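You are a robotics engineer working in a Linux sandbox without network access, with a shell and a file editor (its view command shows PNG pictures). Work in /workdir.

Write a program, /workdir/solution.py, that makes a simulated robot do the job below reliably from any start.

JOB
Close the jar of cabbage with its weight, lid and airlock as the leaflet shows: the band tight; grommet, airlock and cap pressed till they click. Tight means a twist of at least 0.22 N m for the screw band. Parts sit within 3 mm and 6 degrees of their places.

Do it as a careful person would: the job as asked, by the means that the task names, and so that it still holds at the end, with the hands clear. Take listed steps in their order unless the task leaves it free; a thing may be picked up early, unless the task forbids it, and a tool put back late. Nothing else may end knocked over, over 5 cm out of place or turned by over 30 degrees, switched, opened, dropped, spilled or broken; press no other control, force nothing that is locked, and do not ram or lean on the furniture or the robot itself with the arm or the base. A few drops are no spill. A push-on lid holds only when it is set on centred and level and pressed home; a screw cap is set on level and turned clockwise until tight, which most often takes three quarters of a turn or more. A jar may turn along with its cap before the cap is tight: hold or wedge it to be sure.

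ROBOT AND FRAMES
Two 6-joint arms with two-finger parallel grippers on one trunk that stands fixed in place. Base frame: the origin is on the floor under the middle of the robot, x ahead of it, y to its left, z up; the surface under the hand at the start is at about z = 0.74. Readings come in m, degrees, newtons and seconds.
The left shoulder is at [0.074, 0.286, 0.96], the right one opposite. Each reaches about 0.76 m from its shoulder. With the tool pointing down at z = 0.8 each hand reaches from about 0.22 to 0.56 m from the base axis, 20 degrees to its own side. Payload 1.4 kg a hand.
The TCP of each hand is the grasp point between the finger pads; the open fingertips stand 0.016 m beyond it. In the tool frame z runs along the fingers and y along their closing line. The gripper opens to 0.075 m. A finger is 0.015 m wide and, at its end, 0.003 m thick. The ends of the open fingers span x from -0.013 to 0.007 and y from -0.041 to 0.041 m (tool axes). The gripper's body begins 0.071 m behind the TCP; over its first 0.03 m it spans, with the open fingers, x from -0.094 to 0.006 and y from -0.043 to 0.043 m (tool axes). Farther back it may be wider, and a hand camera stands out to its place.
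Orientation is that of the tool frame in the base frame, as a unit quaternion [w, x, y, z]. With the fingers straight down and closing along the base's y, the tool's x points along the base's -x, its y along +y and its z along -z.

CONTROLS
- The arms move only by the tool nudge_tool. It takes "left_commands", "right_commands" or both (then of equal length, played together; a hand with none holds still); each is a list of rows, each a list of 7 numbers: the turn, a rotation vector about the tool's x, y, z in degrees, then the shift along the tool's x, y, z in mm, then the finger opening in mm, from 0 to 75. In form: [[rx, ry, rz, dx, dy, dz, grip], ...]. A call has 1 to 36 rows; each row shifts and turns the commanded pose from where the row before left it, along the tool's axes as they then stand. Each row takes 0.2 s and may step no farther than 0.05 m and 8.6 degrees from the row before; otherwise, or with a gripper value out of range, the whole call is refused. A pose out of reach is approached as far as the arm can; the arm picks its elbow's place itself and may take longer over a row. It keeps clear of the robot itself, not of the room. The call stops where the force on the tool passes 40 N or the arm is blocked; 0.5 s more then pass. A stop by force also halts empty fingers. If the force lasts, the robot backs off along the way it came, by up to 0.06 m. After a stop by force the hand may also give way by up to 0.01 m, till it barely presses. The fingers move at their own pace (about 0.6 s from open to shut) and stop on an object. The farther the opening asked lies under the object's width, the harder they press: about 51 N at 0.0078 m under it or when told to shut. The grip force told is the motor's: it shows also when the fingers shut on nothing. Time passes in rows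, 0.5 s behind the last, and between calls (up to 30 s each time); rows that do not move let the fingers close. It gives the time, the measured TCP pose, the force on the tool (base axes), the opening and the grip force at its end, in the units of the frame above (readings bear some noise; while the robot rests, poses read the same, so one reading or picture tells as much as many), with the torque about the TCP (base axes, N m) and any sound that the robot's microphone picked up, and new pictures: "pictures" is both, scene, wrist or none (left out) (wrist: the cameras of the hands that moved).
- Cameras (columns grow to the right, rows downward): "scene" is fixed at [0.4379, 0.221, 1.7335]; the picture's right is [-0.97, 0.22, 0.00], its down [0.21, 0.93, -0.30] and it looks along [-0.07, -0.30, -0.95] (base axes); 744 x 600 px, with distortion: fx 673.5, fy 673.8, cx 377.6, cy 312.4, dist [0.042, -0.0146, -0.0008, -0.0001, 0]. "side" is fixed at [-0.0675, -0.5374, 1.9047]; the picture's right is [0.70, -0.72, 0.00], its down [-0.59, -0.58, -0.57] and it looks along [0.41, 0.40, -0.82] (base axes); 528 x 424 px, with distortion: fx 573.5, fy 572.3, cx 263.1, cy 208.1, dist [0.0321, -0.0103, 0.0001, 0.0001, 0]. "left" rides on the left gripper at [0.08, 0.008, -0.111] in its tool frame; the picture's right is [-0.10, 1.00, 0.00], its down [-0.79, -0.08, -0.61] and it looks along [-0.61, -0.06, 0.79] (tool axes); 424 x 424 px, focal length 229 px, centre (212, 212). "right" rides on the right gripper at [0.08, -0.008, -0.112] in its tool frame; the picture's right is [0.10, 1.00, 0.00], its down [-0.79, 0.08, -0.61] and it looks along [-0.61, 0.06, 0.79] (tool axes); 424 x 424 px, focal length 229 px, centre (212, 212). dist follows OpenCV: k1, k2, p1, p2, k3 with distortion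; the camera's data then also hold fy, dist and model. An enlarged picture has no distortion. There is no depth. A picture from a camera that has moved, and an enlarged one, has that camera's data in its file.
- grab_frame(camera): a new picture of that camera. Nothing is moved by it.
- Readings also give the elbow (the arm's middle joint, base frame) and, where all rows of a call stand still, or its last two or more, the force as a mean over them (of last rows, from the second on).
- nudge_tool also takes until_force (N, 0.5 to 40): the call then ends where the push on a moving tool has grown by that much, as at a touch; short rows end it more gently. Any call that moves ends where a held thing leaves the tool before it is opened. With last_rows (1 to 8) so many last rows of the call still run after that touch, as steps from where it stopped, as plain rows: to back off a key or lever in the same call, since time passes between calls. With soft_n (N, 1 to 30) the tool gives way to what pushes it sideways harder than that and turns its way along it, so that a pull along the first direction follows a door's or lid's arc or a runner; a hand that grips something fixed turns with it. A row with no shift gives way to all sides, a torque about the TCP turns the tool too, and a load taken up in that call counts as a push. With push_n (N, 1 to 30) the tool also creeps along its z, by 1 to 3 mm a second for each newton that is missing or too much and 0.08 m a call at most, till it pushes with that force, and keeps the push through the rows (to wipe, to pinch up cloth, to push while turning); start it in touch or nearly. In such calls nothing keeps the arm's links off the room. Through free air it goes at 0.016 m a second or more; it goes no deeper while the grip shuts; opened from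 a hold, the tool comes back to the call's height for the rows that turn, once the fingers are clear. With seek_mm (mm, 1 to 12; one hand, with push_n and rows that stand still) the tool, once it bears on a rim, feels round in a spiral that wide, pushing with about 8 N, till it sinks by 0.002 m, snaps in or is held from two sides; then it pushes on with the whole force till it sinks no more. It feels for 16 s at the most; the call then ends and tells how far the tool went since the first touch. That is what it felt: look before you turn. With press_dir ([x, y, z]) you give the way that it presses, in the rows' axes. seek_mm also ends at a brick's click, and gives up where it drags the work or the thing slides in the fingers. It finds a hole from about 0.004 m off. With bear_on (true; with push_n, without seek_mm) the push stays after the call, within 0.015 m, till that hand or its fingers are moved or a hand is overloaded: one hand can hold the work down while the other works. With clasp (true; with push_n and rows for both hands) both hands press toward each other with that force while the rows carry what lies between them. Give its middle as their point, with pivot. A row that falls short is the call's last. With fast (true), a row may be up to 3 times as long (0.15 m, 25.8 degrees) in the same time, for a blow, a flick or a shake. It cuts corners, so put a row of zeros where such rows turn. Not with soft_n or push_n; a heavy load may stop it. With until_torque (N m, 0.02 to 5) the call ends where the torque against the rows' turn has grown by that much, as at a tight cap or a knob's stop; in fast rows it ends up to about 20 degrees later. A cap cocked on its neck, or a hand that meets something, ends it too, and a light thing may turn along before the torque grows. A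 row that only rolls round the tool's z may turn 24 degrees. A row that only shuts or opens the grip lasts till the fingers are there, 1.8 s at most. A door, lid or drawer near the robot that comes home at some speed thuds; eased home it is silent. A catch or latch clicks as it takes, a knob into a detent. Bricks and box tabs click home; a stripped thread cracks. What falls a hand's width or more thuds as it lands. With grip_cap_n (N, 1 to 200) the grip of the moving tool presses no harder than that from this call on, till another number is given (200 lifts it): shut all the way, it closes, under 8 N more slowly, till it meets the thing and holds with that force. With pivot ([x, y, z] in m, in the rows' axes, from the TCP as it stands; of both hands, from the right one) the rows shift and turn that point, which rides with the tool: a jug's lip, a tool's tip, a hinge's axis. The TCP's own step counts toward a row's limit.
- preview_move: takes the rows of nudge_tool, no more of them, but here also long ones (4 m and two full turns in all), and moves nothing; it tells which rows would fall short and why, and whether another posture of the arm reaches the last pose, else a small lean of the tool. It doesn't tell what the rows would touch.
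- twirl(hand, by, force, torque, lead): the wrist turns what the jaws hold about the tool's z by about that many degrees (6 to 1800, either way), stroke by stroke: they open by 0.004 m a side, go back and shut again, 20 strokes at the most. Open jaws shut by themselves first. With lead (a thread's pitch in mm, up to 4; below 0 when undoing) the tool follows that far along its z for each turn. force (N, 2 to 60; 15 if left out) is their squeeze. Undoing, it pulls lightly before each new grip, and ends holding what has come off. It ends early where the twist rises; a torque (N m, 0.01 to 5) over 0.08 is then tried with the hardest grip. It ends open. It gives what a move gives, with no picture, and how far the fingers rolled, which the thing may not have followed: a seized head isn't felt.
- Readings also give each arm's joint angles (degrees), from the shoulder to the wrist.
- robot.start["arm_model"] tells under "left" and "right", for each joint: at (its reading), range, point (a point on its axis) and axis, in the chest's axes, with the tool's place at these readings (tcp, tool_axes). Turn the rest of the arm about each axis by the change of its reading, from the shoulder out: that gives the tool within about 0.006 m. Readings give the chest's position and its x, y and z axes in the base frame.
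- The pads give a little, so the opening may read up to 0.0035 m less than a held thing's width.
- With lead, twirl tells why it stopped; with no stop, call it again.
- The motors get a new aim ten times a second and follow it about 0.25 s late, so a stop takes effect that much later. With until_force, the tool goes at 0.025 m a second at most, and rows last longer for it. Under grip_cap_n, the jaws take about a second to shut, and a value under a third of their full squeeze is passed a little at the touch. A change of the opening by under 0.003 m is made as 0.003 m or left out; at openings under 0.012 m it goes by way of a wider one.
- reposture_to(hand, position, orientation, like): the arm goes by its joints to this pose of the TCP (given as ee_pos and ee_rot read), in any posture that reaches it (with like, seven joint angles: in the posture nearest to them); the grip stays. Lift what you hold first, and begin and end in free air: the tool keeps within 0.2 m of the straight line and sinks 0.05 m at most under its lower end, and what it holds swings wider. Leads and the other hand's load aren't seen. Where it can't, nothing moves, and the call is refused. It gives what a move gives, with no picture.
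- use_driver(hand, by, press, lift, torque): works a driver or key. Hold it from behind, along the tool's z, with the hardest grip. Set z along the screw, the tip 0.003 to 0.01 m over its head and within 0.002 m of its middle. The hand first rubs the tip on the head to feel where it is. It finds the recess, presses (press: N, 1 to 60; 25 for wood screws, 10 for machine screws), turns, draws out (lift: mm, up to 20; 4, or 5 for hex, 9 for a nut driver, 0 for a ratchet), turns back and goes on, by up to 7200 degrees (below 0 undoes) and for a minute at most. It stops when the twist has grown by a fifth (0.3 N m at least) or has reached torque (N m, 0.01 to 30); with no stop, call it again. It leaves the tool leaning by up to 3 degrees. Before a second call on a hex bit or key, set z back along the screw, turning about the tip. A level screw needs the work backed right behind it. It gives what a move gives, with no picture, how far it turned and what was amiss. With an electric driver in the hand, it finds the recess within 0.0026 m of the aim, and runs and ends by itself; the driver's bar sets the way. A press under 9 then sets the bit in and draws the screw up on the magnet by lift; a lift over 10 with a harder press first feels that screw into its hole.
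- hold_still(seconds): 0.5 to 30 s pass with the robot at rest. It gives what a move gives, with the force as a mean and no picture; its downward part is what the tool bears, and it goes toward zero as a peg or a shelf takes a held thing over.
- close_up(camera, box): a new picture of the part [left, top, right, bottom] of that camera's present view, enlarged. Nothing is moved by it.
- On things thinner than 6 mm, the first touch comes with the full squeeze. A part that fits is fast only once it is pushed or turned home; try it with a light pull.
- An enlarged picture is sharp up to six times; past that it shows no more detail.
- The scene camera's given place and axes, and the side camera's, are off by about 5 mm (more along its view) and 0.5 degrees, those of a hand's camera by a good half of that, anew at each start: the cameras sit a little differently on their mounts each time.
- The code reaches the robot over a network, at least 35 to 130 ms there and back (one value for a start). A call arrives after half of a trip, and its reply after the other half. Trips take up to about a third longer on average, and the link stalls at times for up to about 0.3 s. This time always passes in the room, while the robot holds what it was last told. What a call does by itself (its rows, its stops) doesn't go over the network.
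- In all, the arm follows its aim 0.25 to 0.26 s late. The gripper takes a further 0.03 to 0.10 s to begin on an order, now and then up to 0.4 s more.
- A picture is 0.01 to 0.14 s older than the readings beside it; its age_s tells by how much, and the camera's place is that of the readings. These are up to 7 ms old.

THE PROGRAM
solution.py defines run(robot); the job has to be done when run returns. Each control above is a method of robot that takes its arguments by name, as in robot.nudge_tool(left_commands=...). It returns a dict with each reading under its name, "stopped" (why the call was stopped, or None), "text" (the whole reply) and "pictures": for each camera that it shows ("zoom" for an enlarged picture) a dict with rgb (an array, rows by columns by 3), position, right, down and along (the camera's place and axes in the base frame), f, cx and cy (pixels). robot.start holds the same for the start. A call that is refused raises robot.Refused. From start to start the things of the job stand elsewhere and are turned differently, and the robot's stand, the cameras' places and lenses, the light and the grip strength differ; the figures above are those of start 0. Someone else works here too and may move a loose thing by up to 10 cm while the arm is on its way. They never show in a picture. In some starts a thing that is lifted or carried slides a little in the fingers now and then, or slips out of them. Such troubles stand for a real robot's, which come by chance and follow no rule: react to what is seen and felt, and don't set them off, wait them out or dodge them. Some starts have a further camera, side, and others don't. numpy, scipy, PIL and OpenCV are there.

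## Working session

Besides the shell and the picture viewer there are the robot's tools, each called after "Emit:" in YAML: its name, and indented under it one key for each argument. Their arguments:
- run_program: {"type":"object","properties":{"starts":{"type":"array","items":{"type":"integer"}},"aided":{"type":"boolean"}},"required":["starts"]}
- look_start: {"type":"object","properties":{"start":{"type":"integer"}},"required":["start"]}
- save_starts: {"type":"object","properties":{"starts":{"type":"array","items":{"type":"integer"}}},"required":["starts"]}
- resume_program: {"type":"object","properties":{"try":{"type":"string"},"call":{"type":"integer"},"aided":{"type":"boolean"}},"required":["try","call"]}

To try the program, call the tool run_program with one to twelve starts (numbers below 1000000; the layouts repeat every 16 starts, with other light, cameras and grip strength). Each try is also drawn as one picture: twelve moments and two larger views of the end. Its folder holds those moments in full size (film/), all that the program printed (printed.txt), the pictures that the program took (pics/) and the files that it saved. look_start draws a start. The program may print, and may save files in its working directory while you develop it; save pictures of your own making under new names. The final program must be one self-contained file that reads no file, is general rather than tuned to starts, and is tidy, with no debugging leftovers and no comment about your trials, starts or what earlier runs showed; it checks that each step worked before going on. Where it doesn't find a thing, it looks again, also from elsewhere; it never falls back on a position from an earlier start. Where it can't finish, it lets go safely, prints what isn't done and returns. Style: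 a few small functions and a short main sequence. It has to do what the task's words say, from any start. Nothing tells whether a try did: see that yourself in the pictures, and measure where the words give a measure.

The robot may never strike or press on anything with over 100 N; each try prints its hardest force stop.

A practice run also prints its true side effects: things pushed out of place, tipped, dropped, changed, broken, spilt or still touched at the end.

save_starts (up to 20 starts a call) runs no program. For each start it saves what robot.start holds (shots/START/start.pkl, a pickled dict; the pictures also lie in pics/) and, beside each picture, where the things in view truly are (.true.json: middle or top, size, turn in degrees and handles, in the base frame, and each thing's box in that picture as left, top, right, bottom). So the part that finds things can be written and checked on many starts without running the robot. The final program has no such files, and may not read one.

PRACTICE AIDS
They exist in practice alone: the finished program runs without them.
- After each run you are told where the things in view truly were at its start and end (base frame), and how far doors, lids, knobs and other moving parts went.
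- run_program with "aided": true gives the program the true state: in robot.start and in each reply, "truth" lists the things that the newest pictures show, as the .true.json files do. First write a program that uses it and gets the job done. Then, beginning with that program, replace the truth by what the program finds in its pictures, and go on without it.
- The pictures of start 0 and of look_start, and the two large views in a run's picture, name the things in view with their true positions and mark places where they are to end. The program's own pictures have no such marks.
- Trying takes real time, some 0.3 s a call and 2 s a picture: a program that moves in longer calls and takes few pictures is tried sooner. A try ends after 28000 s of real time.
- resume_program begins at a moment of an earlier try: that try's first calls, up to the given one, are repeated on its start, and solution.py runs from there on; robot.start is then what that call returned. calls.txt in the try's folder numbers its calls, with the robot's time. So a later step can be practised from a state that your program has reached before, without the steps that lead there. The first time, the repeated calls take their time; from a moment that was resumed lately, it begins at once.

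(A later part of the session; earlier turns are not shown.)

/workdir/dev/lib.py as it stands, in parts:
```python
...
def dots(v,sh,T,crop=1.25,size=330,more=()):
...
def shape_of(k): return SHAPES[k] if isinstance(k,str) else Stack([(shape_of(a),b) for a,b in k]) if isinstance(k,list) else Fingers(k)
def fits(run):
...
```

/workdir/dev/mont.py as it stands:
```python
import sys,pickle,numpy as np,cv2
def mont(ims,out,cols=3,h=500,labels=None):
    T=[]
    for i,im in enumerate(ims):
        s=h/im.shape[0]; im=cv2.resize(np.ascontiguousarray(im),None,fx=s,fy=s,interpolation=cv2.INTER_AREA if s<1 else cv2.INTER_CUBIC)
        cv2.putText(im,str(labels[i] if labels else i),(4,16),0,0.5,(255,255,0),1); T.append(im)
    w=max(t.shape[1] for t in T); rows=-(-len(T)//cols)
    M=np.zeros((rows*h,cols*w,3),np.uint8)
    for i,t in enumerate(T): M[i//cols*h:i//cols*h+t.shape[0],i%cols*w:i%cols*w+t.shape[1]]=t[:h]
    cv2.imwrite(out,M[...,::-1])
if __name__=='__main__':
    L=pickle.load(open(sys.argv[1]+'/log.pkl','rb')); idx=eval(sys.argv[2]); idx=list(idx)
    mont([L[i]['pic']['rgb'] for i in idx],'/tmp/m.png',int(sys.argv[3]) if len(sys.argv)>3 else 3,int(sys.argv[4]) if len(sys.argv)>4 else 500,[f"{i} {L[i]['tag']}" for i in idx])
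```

```bash
cd /workdir && cut -c1-200 runs/026_start10/out.txt
```

```text
  TRUTH[486] grommet [  1.   1. 178.] tilt 0 yaw -71.0 [0.909, 0.926] jar [0.49, 0.031, 0.821] 14.0 0
===== body right 90 486
body seen 0.6869260495392614 [-5.43 -1.39 -3.29  0.01  0.45 -0.12]
 at [ 0.29  0.06  0.69  0.16  0.03 -0.18]
 width 33.300000000000004 10.1
 width 33.300000000000004
  register right 0.39 [  9.    -6.08 -12.54  -0.09   0.03   0.  ]
  register left 0.77 [-3.23  1.66 -2.61 -0.26 -0.36  0.  ]
  measure grommet 0.71 [ 0.13 -0.06 -0.02  0.11 -0.02  0.  ] off seat [ 0.13 -0.06  7.98] tilt 0.1
  measure body 0.4 [ 2.81  1.13  1.66 -0.98  0.89  0.  ] off seat [11.5  -5.1  33.67] tilt 1.2
  register right 0.25 [-2.69  4.49  3.64 -0.1   0.28  0.  ]
  register left 0.77 [-0.1   0.02  0.13 -0.27 -0.23  0.  ]
  measure grommet 0.53 [ 0.15 -0.21 -0.02 -0.23  0.1   0.  ] off seat [ 0.28 -0.27  7.96] tilt 0.1
  measure body 0.43 [-0.58 -0.32  1.47  0.51 -0.86 -0.  ] off seat [-3.4   4.08 26.35] tilt 1.0
  register right 0.34 [-4.91  1.03 -0.69  0.1   0.08 -0.  ]
  register left 0.76 [-0.14  0.1  -0.07 -0.21 -0.13  0.  ]
  measure grommet 0.59 [-0.1   0.14  0.07 -0.03  0.26 -0.  ] off seat [ 0.18 -0.13  8.03] tilt 0.4
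  measure body 0.45 [ 1.95  1.66 -1.65  1.82 -1.44  0.  ] off seat [-2.41  2.88 17.06] tilt 2.2
  register right 0.32 [-6.95 -1.88  3.67 -0.33  0.08  0.  ]
  register left 0.76 [-0.   -0.14 -0.14 -0.24 -0.17  0.  ]
  measure grommet 0.53 [-0.16  0.19  0.13  0.05  0.07 -0.  ] off seat [0.02 0.06 8.16] tilt 0.4
  measure body 0.52 [ 4.63  4.59  4.03 -1.8   1.1  -0.  ] off seat [-1.36  1.81 27.8 ] tilt 2.2
  register right 0.86 [ 8.57  4.87  5.53 -0.23 -0.04  0.  ]
  register left 0.75 [-0.18  0.07  0.08 -0.21 -0.06  0.  ]
  measure grommet 0.85 [ 0.04 -0.05 -0.06  0.02 -0.02 -0.  ] off seat [0.06 0.02 8.09] tilt 0.4
  measure body 0.34 [ 2.81  2.47 -2.88 -0.73  0.85 -0.  ] off seat [11.95  8.04 23.25] tilt 1.1
  register right 0.84 [ 1.29 -0.99 -0.25 -0.29  0.09 -0.  ]
  register left 0.75 [ 0.12 -0.01 -0.2  -0.25 -0.04  0.  ]
  measure grommet 0.86 [-0.05 -0.04  0.02  0.07  0.01 -0.  ] off seat [ 0.01 -0.03  8.12] tilt 0.4
  measure body 0.34 [ 0.38  0.44 -0.77  1.14 -1.48  0.  ] off seat [ 1.69 -0.58 20.13] tilt 2.3
  register right 0.88 [-0.18 -0.38 -0.08 -0.24  0.02 -0.  ]
  register left 0.75 [-0.08 -0.09  0.05 -0.22 -0.11  0.  ]
  measure grommet 0.88 [ 0.06  0.01 -0.04  0.19 -0.14 -0.  ] off seat [ 0.07 -0.02  8.07] tilt 0.3
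  measure body 0.31 [ 0.02  0.03  0.53 -2.57  3.69  0.  ] off seat [-0.14 -0.71 20.33] tilt 5.0
  TRUTH[552] body [ -9.  -9. 224.] tilt 1 yaw -137.0 [0.926, 1.001] jar [0.49, 0.031, 0.821] 14.0 0
SAVED over 552
   lower 19.7 [ 1.54  2.57 16.7 ] [0.3, -0.2, 1.3]
   lower 17.7 [-0.34  1.13  7.19] [1.4, 0.6, -0.9]
   lower 15.7 [-0.16  0.82  6.21] [-0.6, -0.2, 1.6]
   lower 13.7 [ 0.42 -0.1   8.32] [-0.7, -0.6, 1.2]
   lower 11.7 [ 0.12  0.3  10.22] [0.6, 0.1, 2.0]
  TRUTH[558] body [ -8.  -6. 223.] tilt 6 yaw -137.0 [0.925, 1.002] jar [0.49, 0.031, 0.821] 14.0 0
FF 2 True [-0.29  0.61 -0.3  -0.03  0.07  0.18] [ 0.1   0.1   2.1  -0.01  0.02 -0.02] 0.0333 []
  TRUTH[560] body [ -8.  -6. 223.] tilt 6 yaw -137.0 [0.925, 1.002] jar [0.49, 0.031, 0.821] 14.0 0
FF 3 True [-0.38  0.61 -0.8  -0.13  0.13  0.08] [-0.1   0.3   3.4  -0.01  0.    0.03] 0.0333 []
  TRUTH[562] body [ -8.  -6. 223.] tilt 6 yaw -137.0 [0.925, 1.002] jar [0.49, 0.031, 0.821] 14.0 0
FF 4 True [-0.69  0.7  -1.59 -0.13  0.13  0.08] [-0.2  -0.6   3.1   0.   -0.01  0.01] 0.0333 []
  TRUTH[564] body [ -8.  -6. 223.] tilt 6 yaw -137.0 [0.925, 1.002] jar [0.49, 0.031, 0.821] 14.0 0
FF 5 True [-0.49  0.41 -2.09 -0.23  0.17  0.18] [-0.7  -1.1   4.9   0.   -0.01 -0.02] 0.0333 []
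  TRUTH[566] body [ -8.  -6. 223.] tilt 6 yaw -137.0 [0.925, 1.002] jar [0.49, 0.031, 0.821] 14.0 0
  register right 0.83 [ 0.44  0.22  0.42 -0.28  0.12 -0.  ]
  register left 0.74 [-0.19  0.03 -0.   -0.17  0.05  0.  ]
  measure grommet 0.81 [-0.03 -0.04  0.02 -0.21 -0.02  0.  ] off seat [ 0.04 -0.06  8.1 ] tilt 0.3
  measure body 0.31 [-0.56  0.82 -2.24  0.5  -3.79 -0.03] off seat [ 0.01  2.78 19.36] tilt 4.8
SAVED low 569
  TRUTH[573] body [-508. -543. -723.] tilt 90 yaw -15.0 [-0.004, 0.038] jar [0.49, 0.031, 0.821] 14.0 0
SAVED free 573
  register right 0.14 [ 0.31  0.32 -0.58  0.35  0.18 -0.  ]
  register left 0.35 [ 0.06 -0.33  0.37 -0.04 -0.08  0.  ]
  measure body 0.12 [ 0.08 -3.12  7.77  1.52  2.43  0.17] off seat [ 0.09 -0.33 27.13] tilt 3.5
tip press left -80.0 40.0 23.641316143055125
  register left 0.35 [ 2.49  0.45  3.29  0.04  0.16 -0.  ]
  register left 0.39 [-0.08 -0.65 -3.64 -0.01  0.04 -0.  ]
  register left 0.35 [0.1  0.45 3.44 0.24 0.3  0.  ]
PIC 606
  TRUTH[607] body [-508. -543. -723.] tilt 90 yaw -15.0 [-0.004, 0.038] jar [0.49, 0.031, 0.821] 14.0 0
FF 4.0 True [ -6.2    6.71 -18.05   2.64   3.2    0.49] [ 0.3   0.   -0.6   0.03 -0.01  0.01] 0.0281 []
  TRUTH[609] body [-508. -543. -723.] tilt 90 yaw -15.0 [-0.004, 0.038] jar [0.49, 0.031, 0.821] 14.0 0
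FF 6.0 True [-19.21  16.13 -53.99   4.43   5.88   0.76] [ 2.8  -1.4   0.4  -0.01  0.01  0.03] 0.0281 []
  TRUTH[611] body [-508. -543. -723.] tilt 90 yaw -15.0 [-0.004, 0.038] jar [0.49, 0.031, 0.821] 14.0 0
FF 8.0 True [-39.77  30.75 -93.5    5.38   6.77   0.75] [ 1.3  -0.8   0.3  -0.02  0.02  0.01] 0.0281 []
  TRUTH[613] body [-508. -543. -723.] tilt 90 yaw -15.0 [-0.004, 0.038] jar [0.49, 0.031, 0.821] 14.0 0
FF 10.0 True [ -70.1    51.82 -141.59    6.91    8.84    1.06] [ 1.1  -0.3   0.2  -0.02  0.04 -0.01] 0.0281 []
  TRUTH[615] body [-508. -543. -723.] tilt 90 yaw -15.0 [-0.004, 0.038] jar [0.49, 0.031, 0.821] 14.0 0
FF 12.0 True [-110.93   79.08 -188.3     7.82    9.97    1.23] [ 1.4   0.2  -0.1  -0.02  0.03  0.02] 0.0281 []
  TRUTH[617] body [-508. -543. -723.] tilt 90 yaw -15.0 [-0.004, 0.038] jar [0.49, 0.031, 0.821] 14.0 0
FF 14.0 True [-159.98  111.99 -231.34    8.44   10.71    1.36] [ 0.4  -0.6   0.4   0.01  0.01  0.01] 0.0281 []
  TRUTH[619] body [-508. -543. -723.] tilt 90 yaw -15.0 [-0.004, 0.038] jar [0.49, 0.031, 0.821] 14.0 0
FF 16.0 True [-191.95  133.1  -254.95    5.71    6.3     1.04] [ 2.1  -1.6   4.   -0.01 -0.08  0.01] 0.0281 []
  TRUTH[621] body [-508. -543. -723.] tilt 90 yaw -15.0 [-0.004, 0.038] jar [0.49, 0.031, 0.821] 14.0 0
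FF 18.0 True [-197.05  136.23 -258.11    1.05    1.07    0.32] [ 2.   -0.9  14.8  -0.1   0.18 -0.02] 0.0278 []
  TRUTH[623] body [-508. -543. -723.] tilt 90 yaw -15.0 [-0.004, 0.038] jar [0.49, 0.031, 0.821] 14.0 0
FF 20.0 True [-199.4   136.72 -258.68    0.49    0.84    0.73] [ 1.7  -0.8  19.5  -0.14  0.23  0.05] 0.0278 []
  TRUTH[625] body [-508. -543. -723.] tilt 90 yaw -15.0 [-0.004, 0.038] jar [0.49, 0.031, 0.821] 14.0 0
FF 22.0 True [-199.71  137.02 -258.75    0.27    0.6     0.8 ] [ 1.2  -1.4  22.4  -0.16  0.24 -0.01] 0.0278 []
  TRUTH[627] body [-508. -543. -723.] tilt 90 yaw -15.0 [-0.004, 0.038] jar [0.49, 0.031, 0.821] 14.0 0
Traceback (most recent call last):
  File "solution.py", line 1245, in run
    try: _main(SPY)
         ~~~~~^^^^^
  File "solution.py", line 1217, in run
    tip_press(arms,room,name,.028);save(arms,room,'pressed')
    ~~~~~~~~~^^^^^^^^^^^^^^^^^^^^^
  File "solution.py", line 1208, in tip_press
    arm.look(top(),.04);print('PIC',SPY.n)
    ~~~~~~~~^^^^^^^^^^^
  File "solution.py", line 692, in look
    raise Failed(f'the place is out of the {self.name} camera\'s sight')
<run_path>.Failed: the place is out of the left camera's sight
calls 627 cpu 15
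```

```bash
cd /workdir
python3 - <<'E'
exec(open('dev/lib.py').read())
F=fits('026_start10');print([(w,n if isinstance(n,str) else 's',[v.n for v in V],round(m.share,2)) for w,n,V,T,m in F][:30])
ims=[];lab=[]
for i in (0,1,2,6,len([f for f in F if f[2][0].n<553])-6,len([f for f in F if f[2][0].n<553])-1):
    who,name,V,T,m=F[i]
    for v in V: ims.append(dots(v,shape_of(name),m.pose,crop=1.7 if not isinstance(name,str) else 1.2,size=450));lab.append(f'{v.n} {who} {m.share:.2f}')
mont(ims,'/tmp/m.png',4,450,lab)
E
```

```text
[('take', 'body', [491], np.float64(0.69)), ('register', 's', [508], np.float64(0.39)), ('register', 's', [509], np.float64(0.77)), ('measure', 'grommet', [508, 509], np.float64(0.71)), ('measure', 'grommet', [508, 509], np.float64(0.71)), ('measure', 'body', [508, 509], np.float64(0.41)), ('measure', 'body', [508, 509], np.float64(0.4)), ('register', 's', [514], np.float64(0.25)), ('register', 's', [515], np.float64(0.77)), ('measure', 'grommet', [514, 515], np.float64(0.53)), ('measure', 'grommet', [514, 515], np.float64(0.53)), ('measure', 'body', [514, 515], np.float64(0.42)), ('measure', 'body', [514, 515], np.float64(0.43)), ('register', 's', [522], np.float64(0.34)), ('register', 's', [523], np.float64(0.76)), ('measure', 'grommet', [522, 523], np.float64(0.58)), ('measure', 'grommet', [522, 523], np.float64(0.59)), ('measure', 'body', [522, 523], np.float64(0.45)), ('measure', 'body', [522, 523], np.float64(0.45)), ('register', 's', [527], np.float64(0.32)), ('register', 's', [528], np.float64(0.76)), ('measure', 'grommet', [527, 528], np.float64(0.52)), ('measure', 'grommet', [527, 528], np.float64(0.53)), ('measure', 'body', [527, 528], np.float64(0.47)), ('measure', 'body', [527, 528], np.float64(0.52)), ('register', 's', [540], np.float64(0.86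)), ('register', 's', [541], np.float64(0.75)), ('measure', 'grommet', [540, 541], np.float64(0.85)), ('measure', 'grommet', [540, 541], np.float64(0.85)), ('measure', 'body', [540, 541], np.float64(0.34))]
```

View /tmp/m.png

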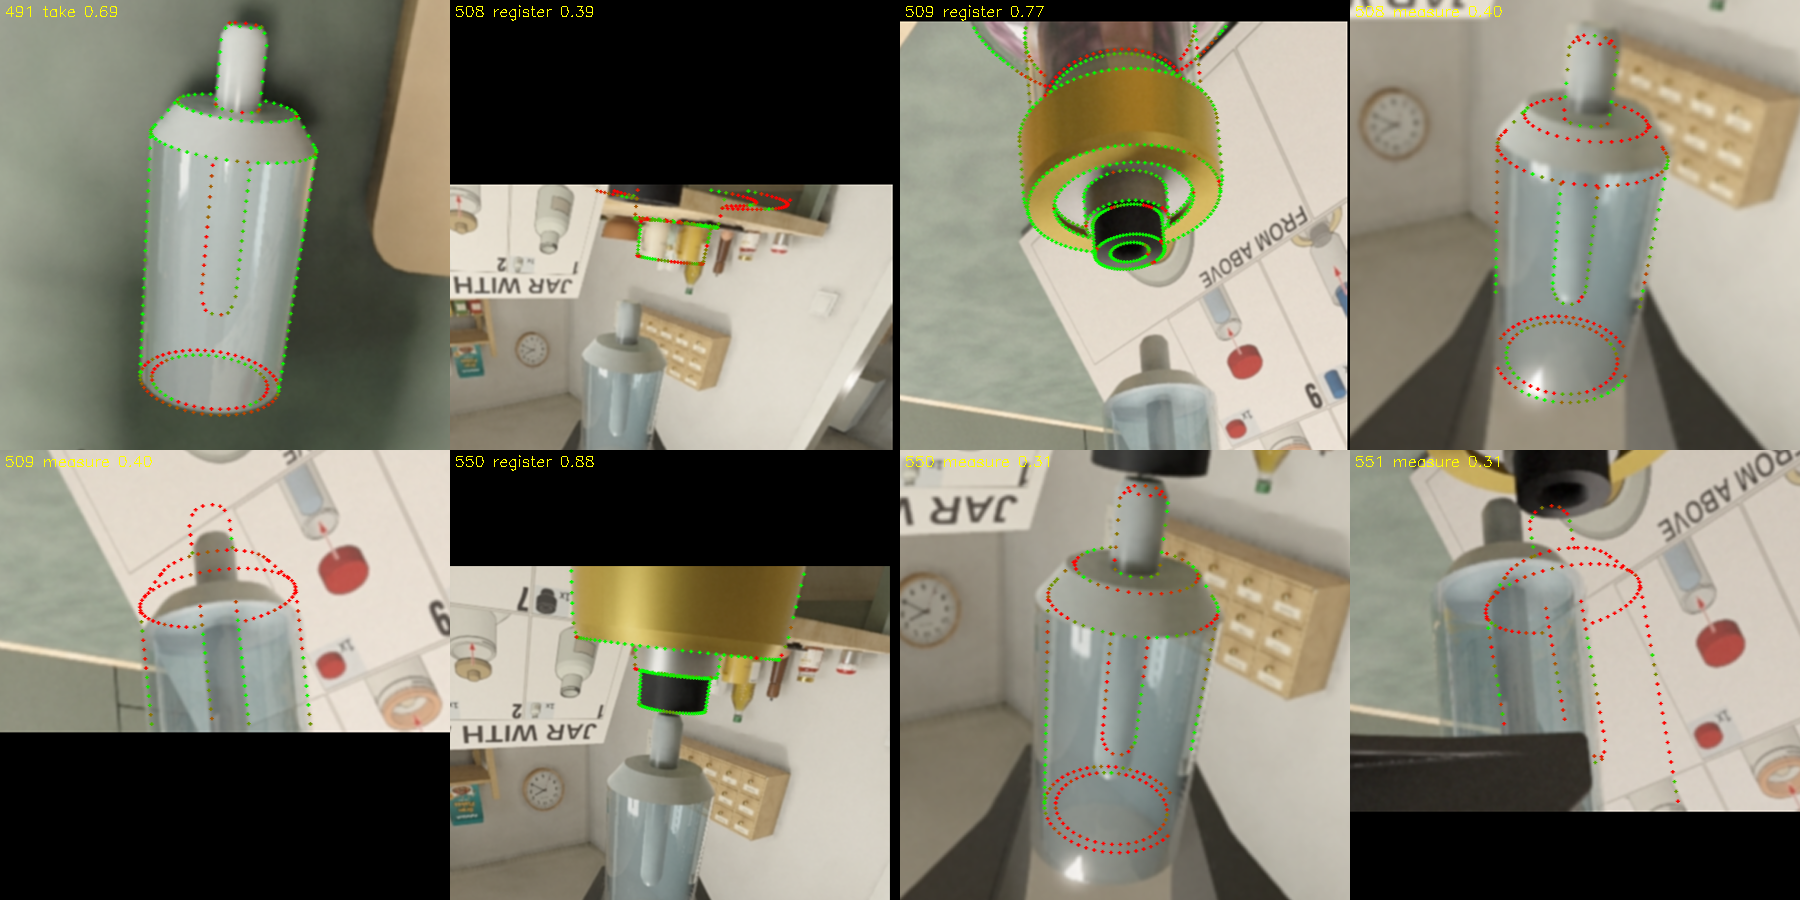

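```bash
cd /workdir; ls; ls src dev runs; wc -l src/*.py dev/*.py
```

```text
__pycache__
dev
pics
runs
shots
solution.py
src
start0
dev:
bad.py
base0.py
bundle.py
common.py
ed.py
fake.py
ik0.py
j1.py
j2.py
j3.py
kin0.py
lib.py
mk.sh
mont.py
obs.py
obs2.py
p1.py
p10.py
p11.py
p2.py
p3.py
p4.py
p5.py
p6.py
p7.py
p8.py
p9.py
phys.py
s1.py
s1.sh
s2.py
shapes0.py
show.py
t1.py
t10.py
t11.py
t2.py
t3.py
t4.py
t5.py
t6.py
t7.py
t8.py
t9.py
vis0.py
wrap.py

runs:
002_start13
004_start0
005_start15
005_start2
005_start31
006_start0
006_start1
006_start10
006_start11
006_start14
006_start3
006_start4
006_start5
006_start6
006_start7
006_start8
006_start9
007_start0
007_start16
008_start0
009_start32
009_start33
009_start34
009_start35
009_start36
009_start37
009_start38
009_start39
009_start40
009_start42
009_start43
009_start46
010_start10
010_start27
010_start45
011_start10
011_start45
012_start10
013_start10
014_start10
015_start10
016_start10
017_start10
018_start10
019_start10
020_start10
021_start10
022_start10
023_start10
024_start0
025_start0
026_start10

src:
a_geom.py
b_shapes.py
c_view.py
d_parts.py
e_room.py
f_arm.py
g_plan.py
h_work.py
   139 src/a_geom.py
   183 src/b_shapes.py
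   165 src/c_view.py
    46 src/d_parts.py
   175 src/e_room.py
   202 src/f_arm.py
    66 src/g_plan.py
   175 src/h_work.py
     6 dev/bad.py
    52 dev/base0.py
    28 dev/bundle.py
    27 dev/common.py
     4 dev/ed.py
    14 dev/fake.py
    25 dev/ik0.py
    27 dev/j1.py
    11 dev/j2.py
    27 dev/j3.py
    23 dev/kin0.py
    72 dev/lib.py
    13 dev/mont.py
    13 dev/obs.py
    14 dev/obs2.py
    34 dev/p1.py
     7 dev/p10.py
    21 dev/p11.py
    34 dev/p2.py
    17 dev/p3.py
    28 dev/p4.py
    20 dev/p5.py
    34 dev/p6.py
    19 dev/p7.py
    15 dev/p8.py
    14 dev/p9.py
    32 dev/phys.py
    31 dev/s1.py
    18 dev/s2.py
    25 dev/shapes0.py
     7 dev/show.py
    23 dev/t1.py
    24 dev/t10.py
    13 dev/t11.py
     9 dev/t2.py
    35 dev/t3.py
    47 dev/t4.py
    26 dev/t5.py
    17 dev/t6.py
    54 dev/t7.py
    16 dev/t8.py
    10 dev/t9.py
   111 dev/vis0.py
    41 dev/wrap.py
  2289 total
```

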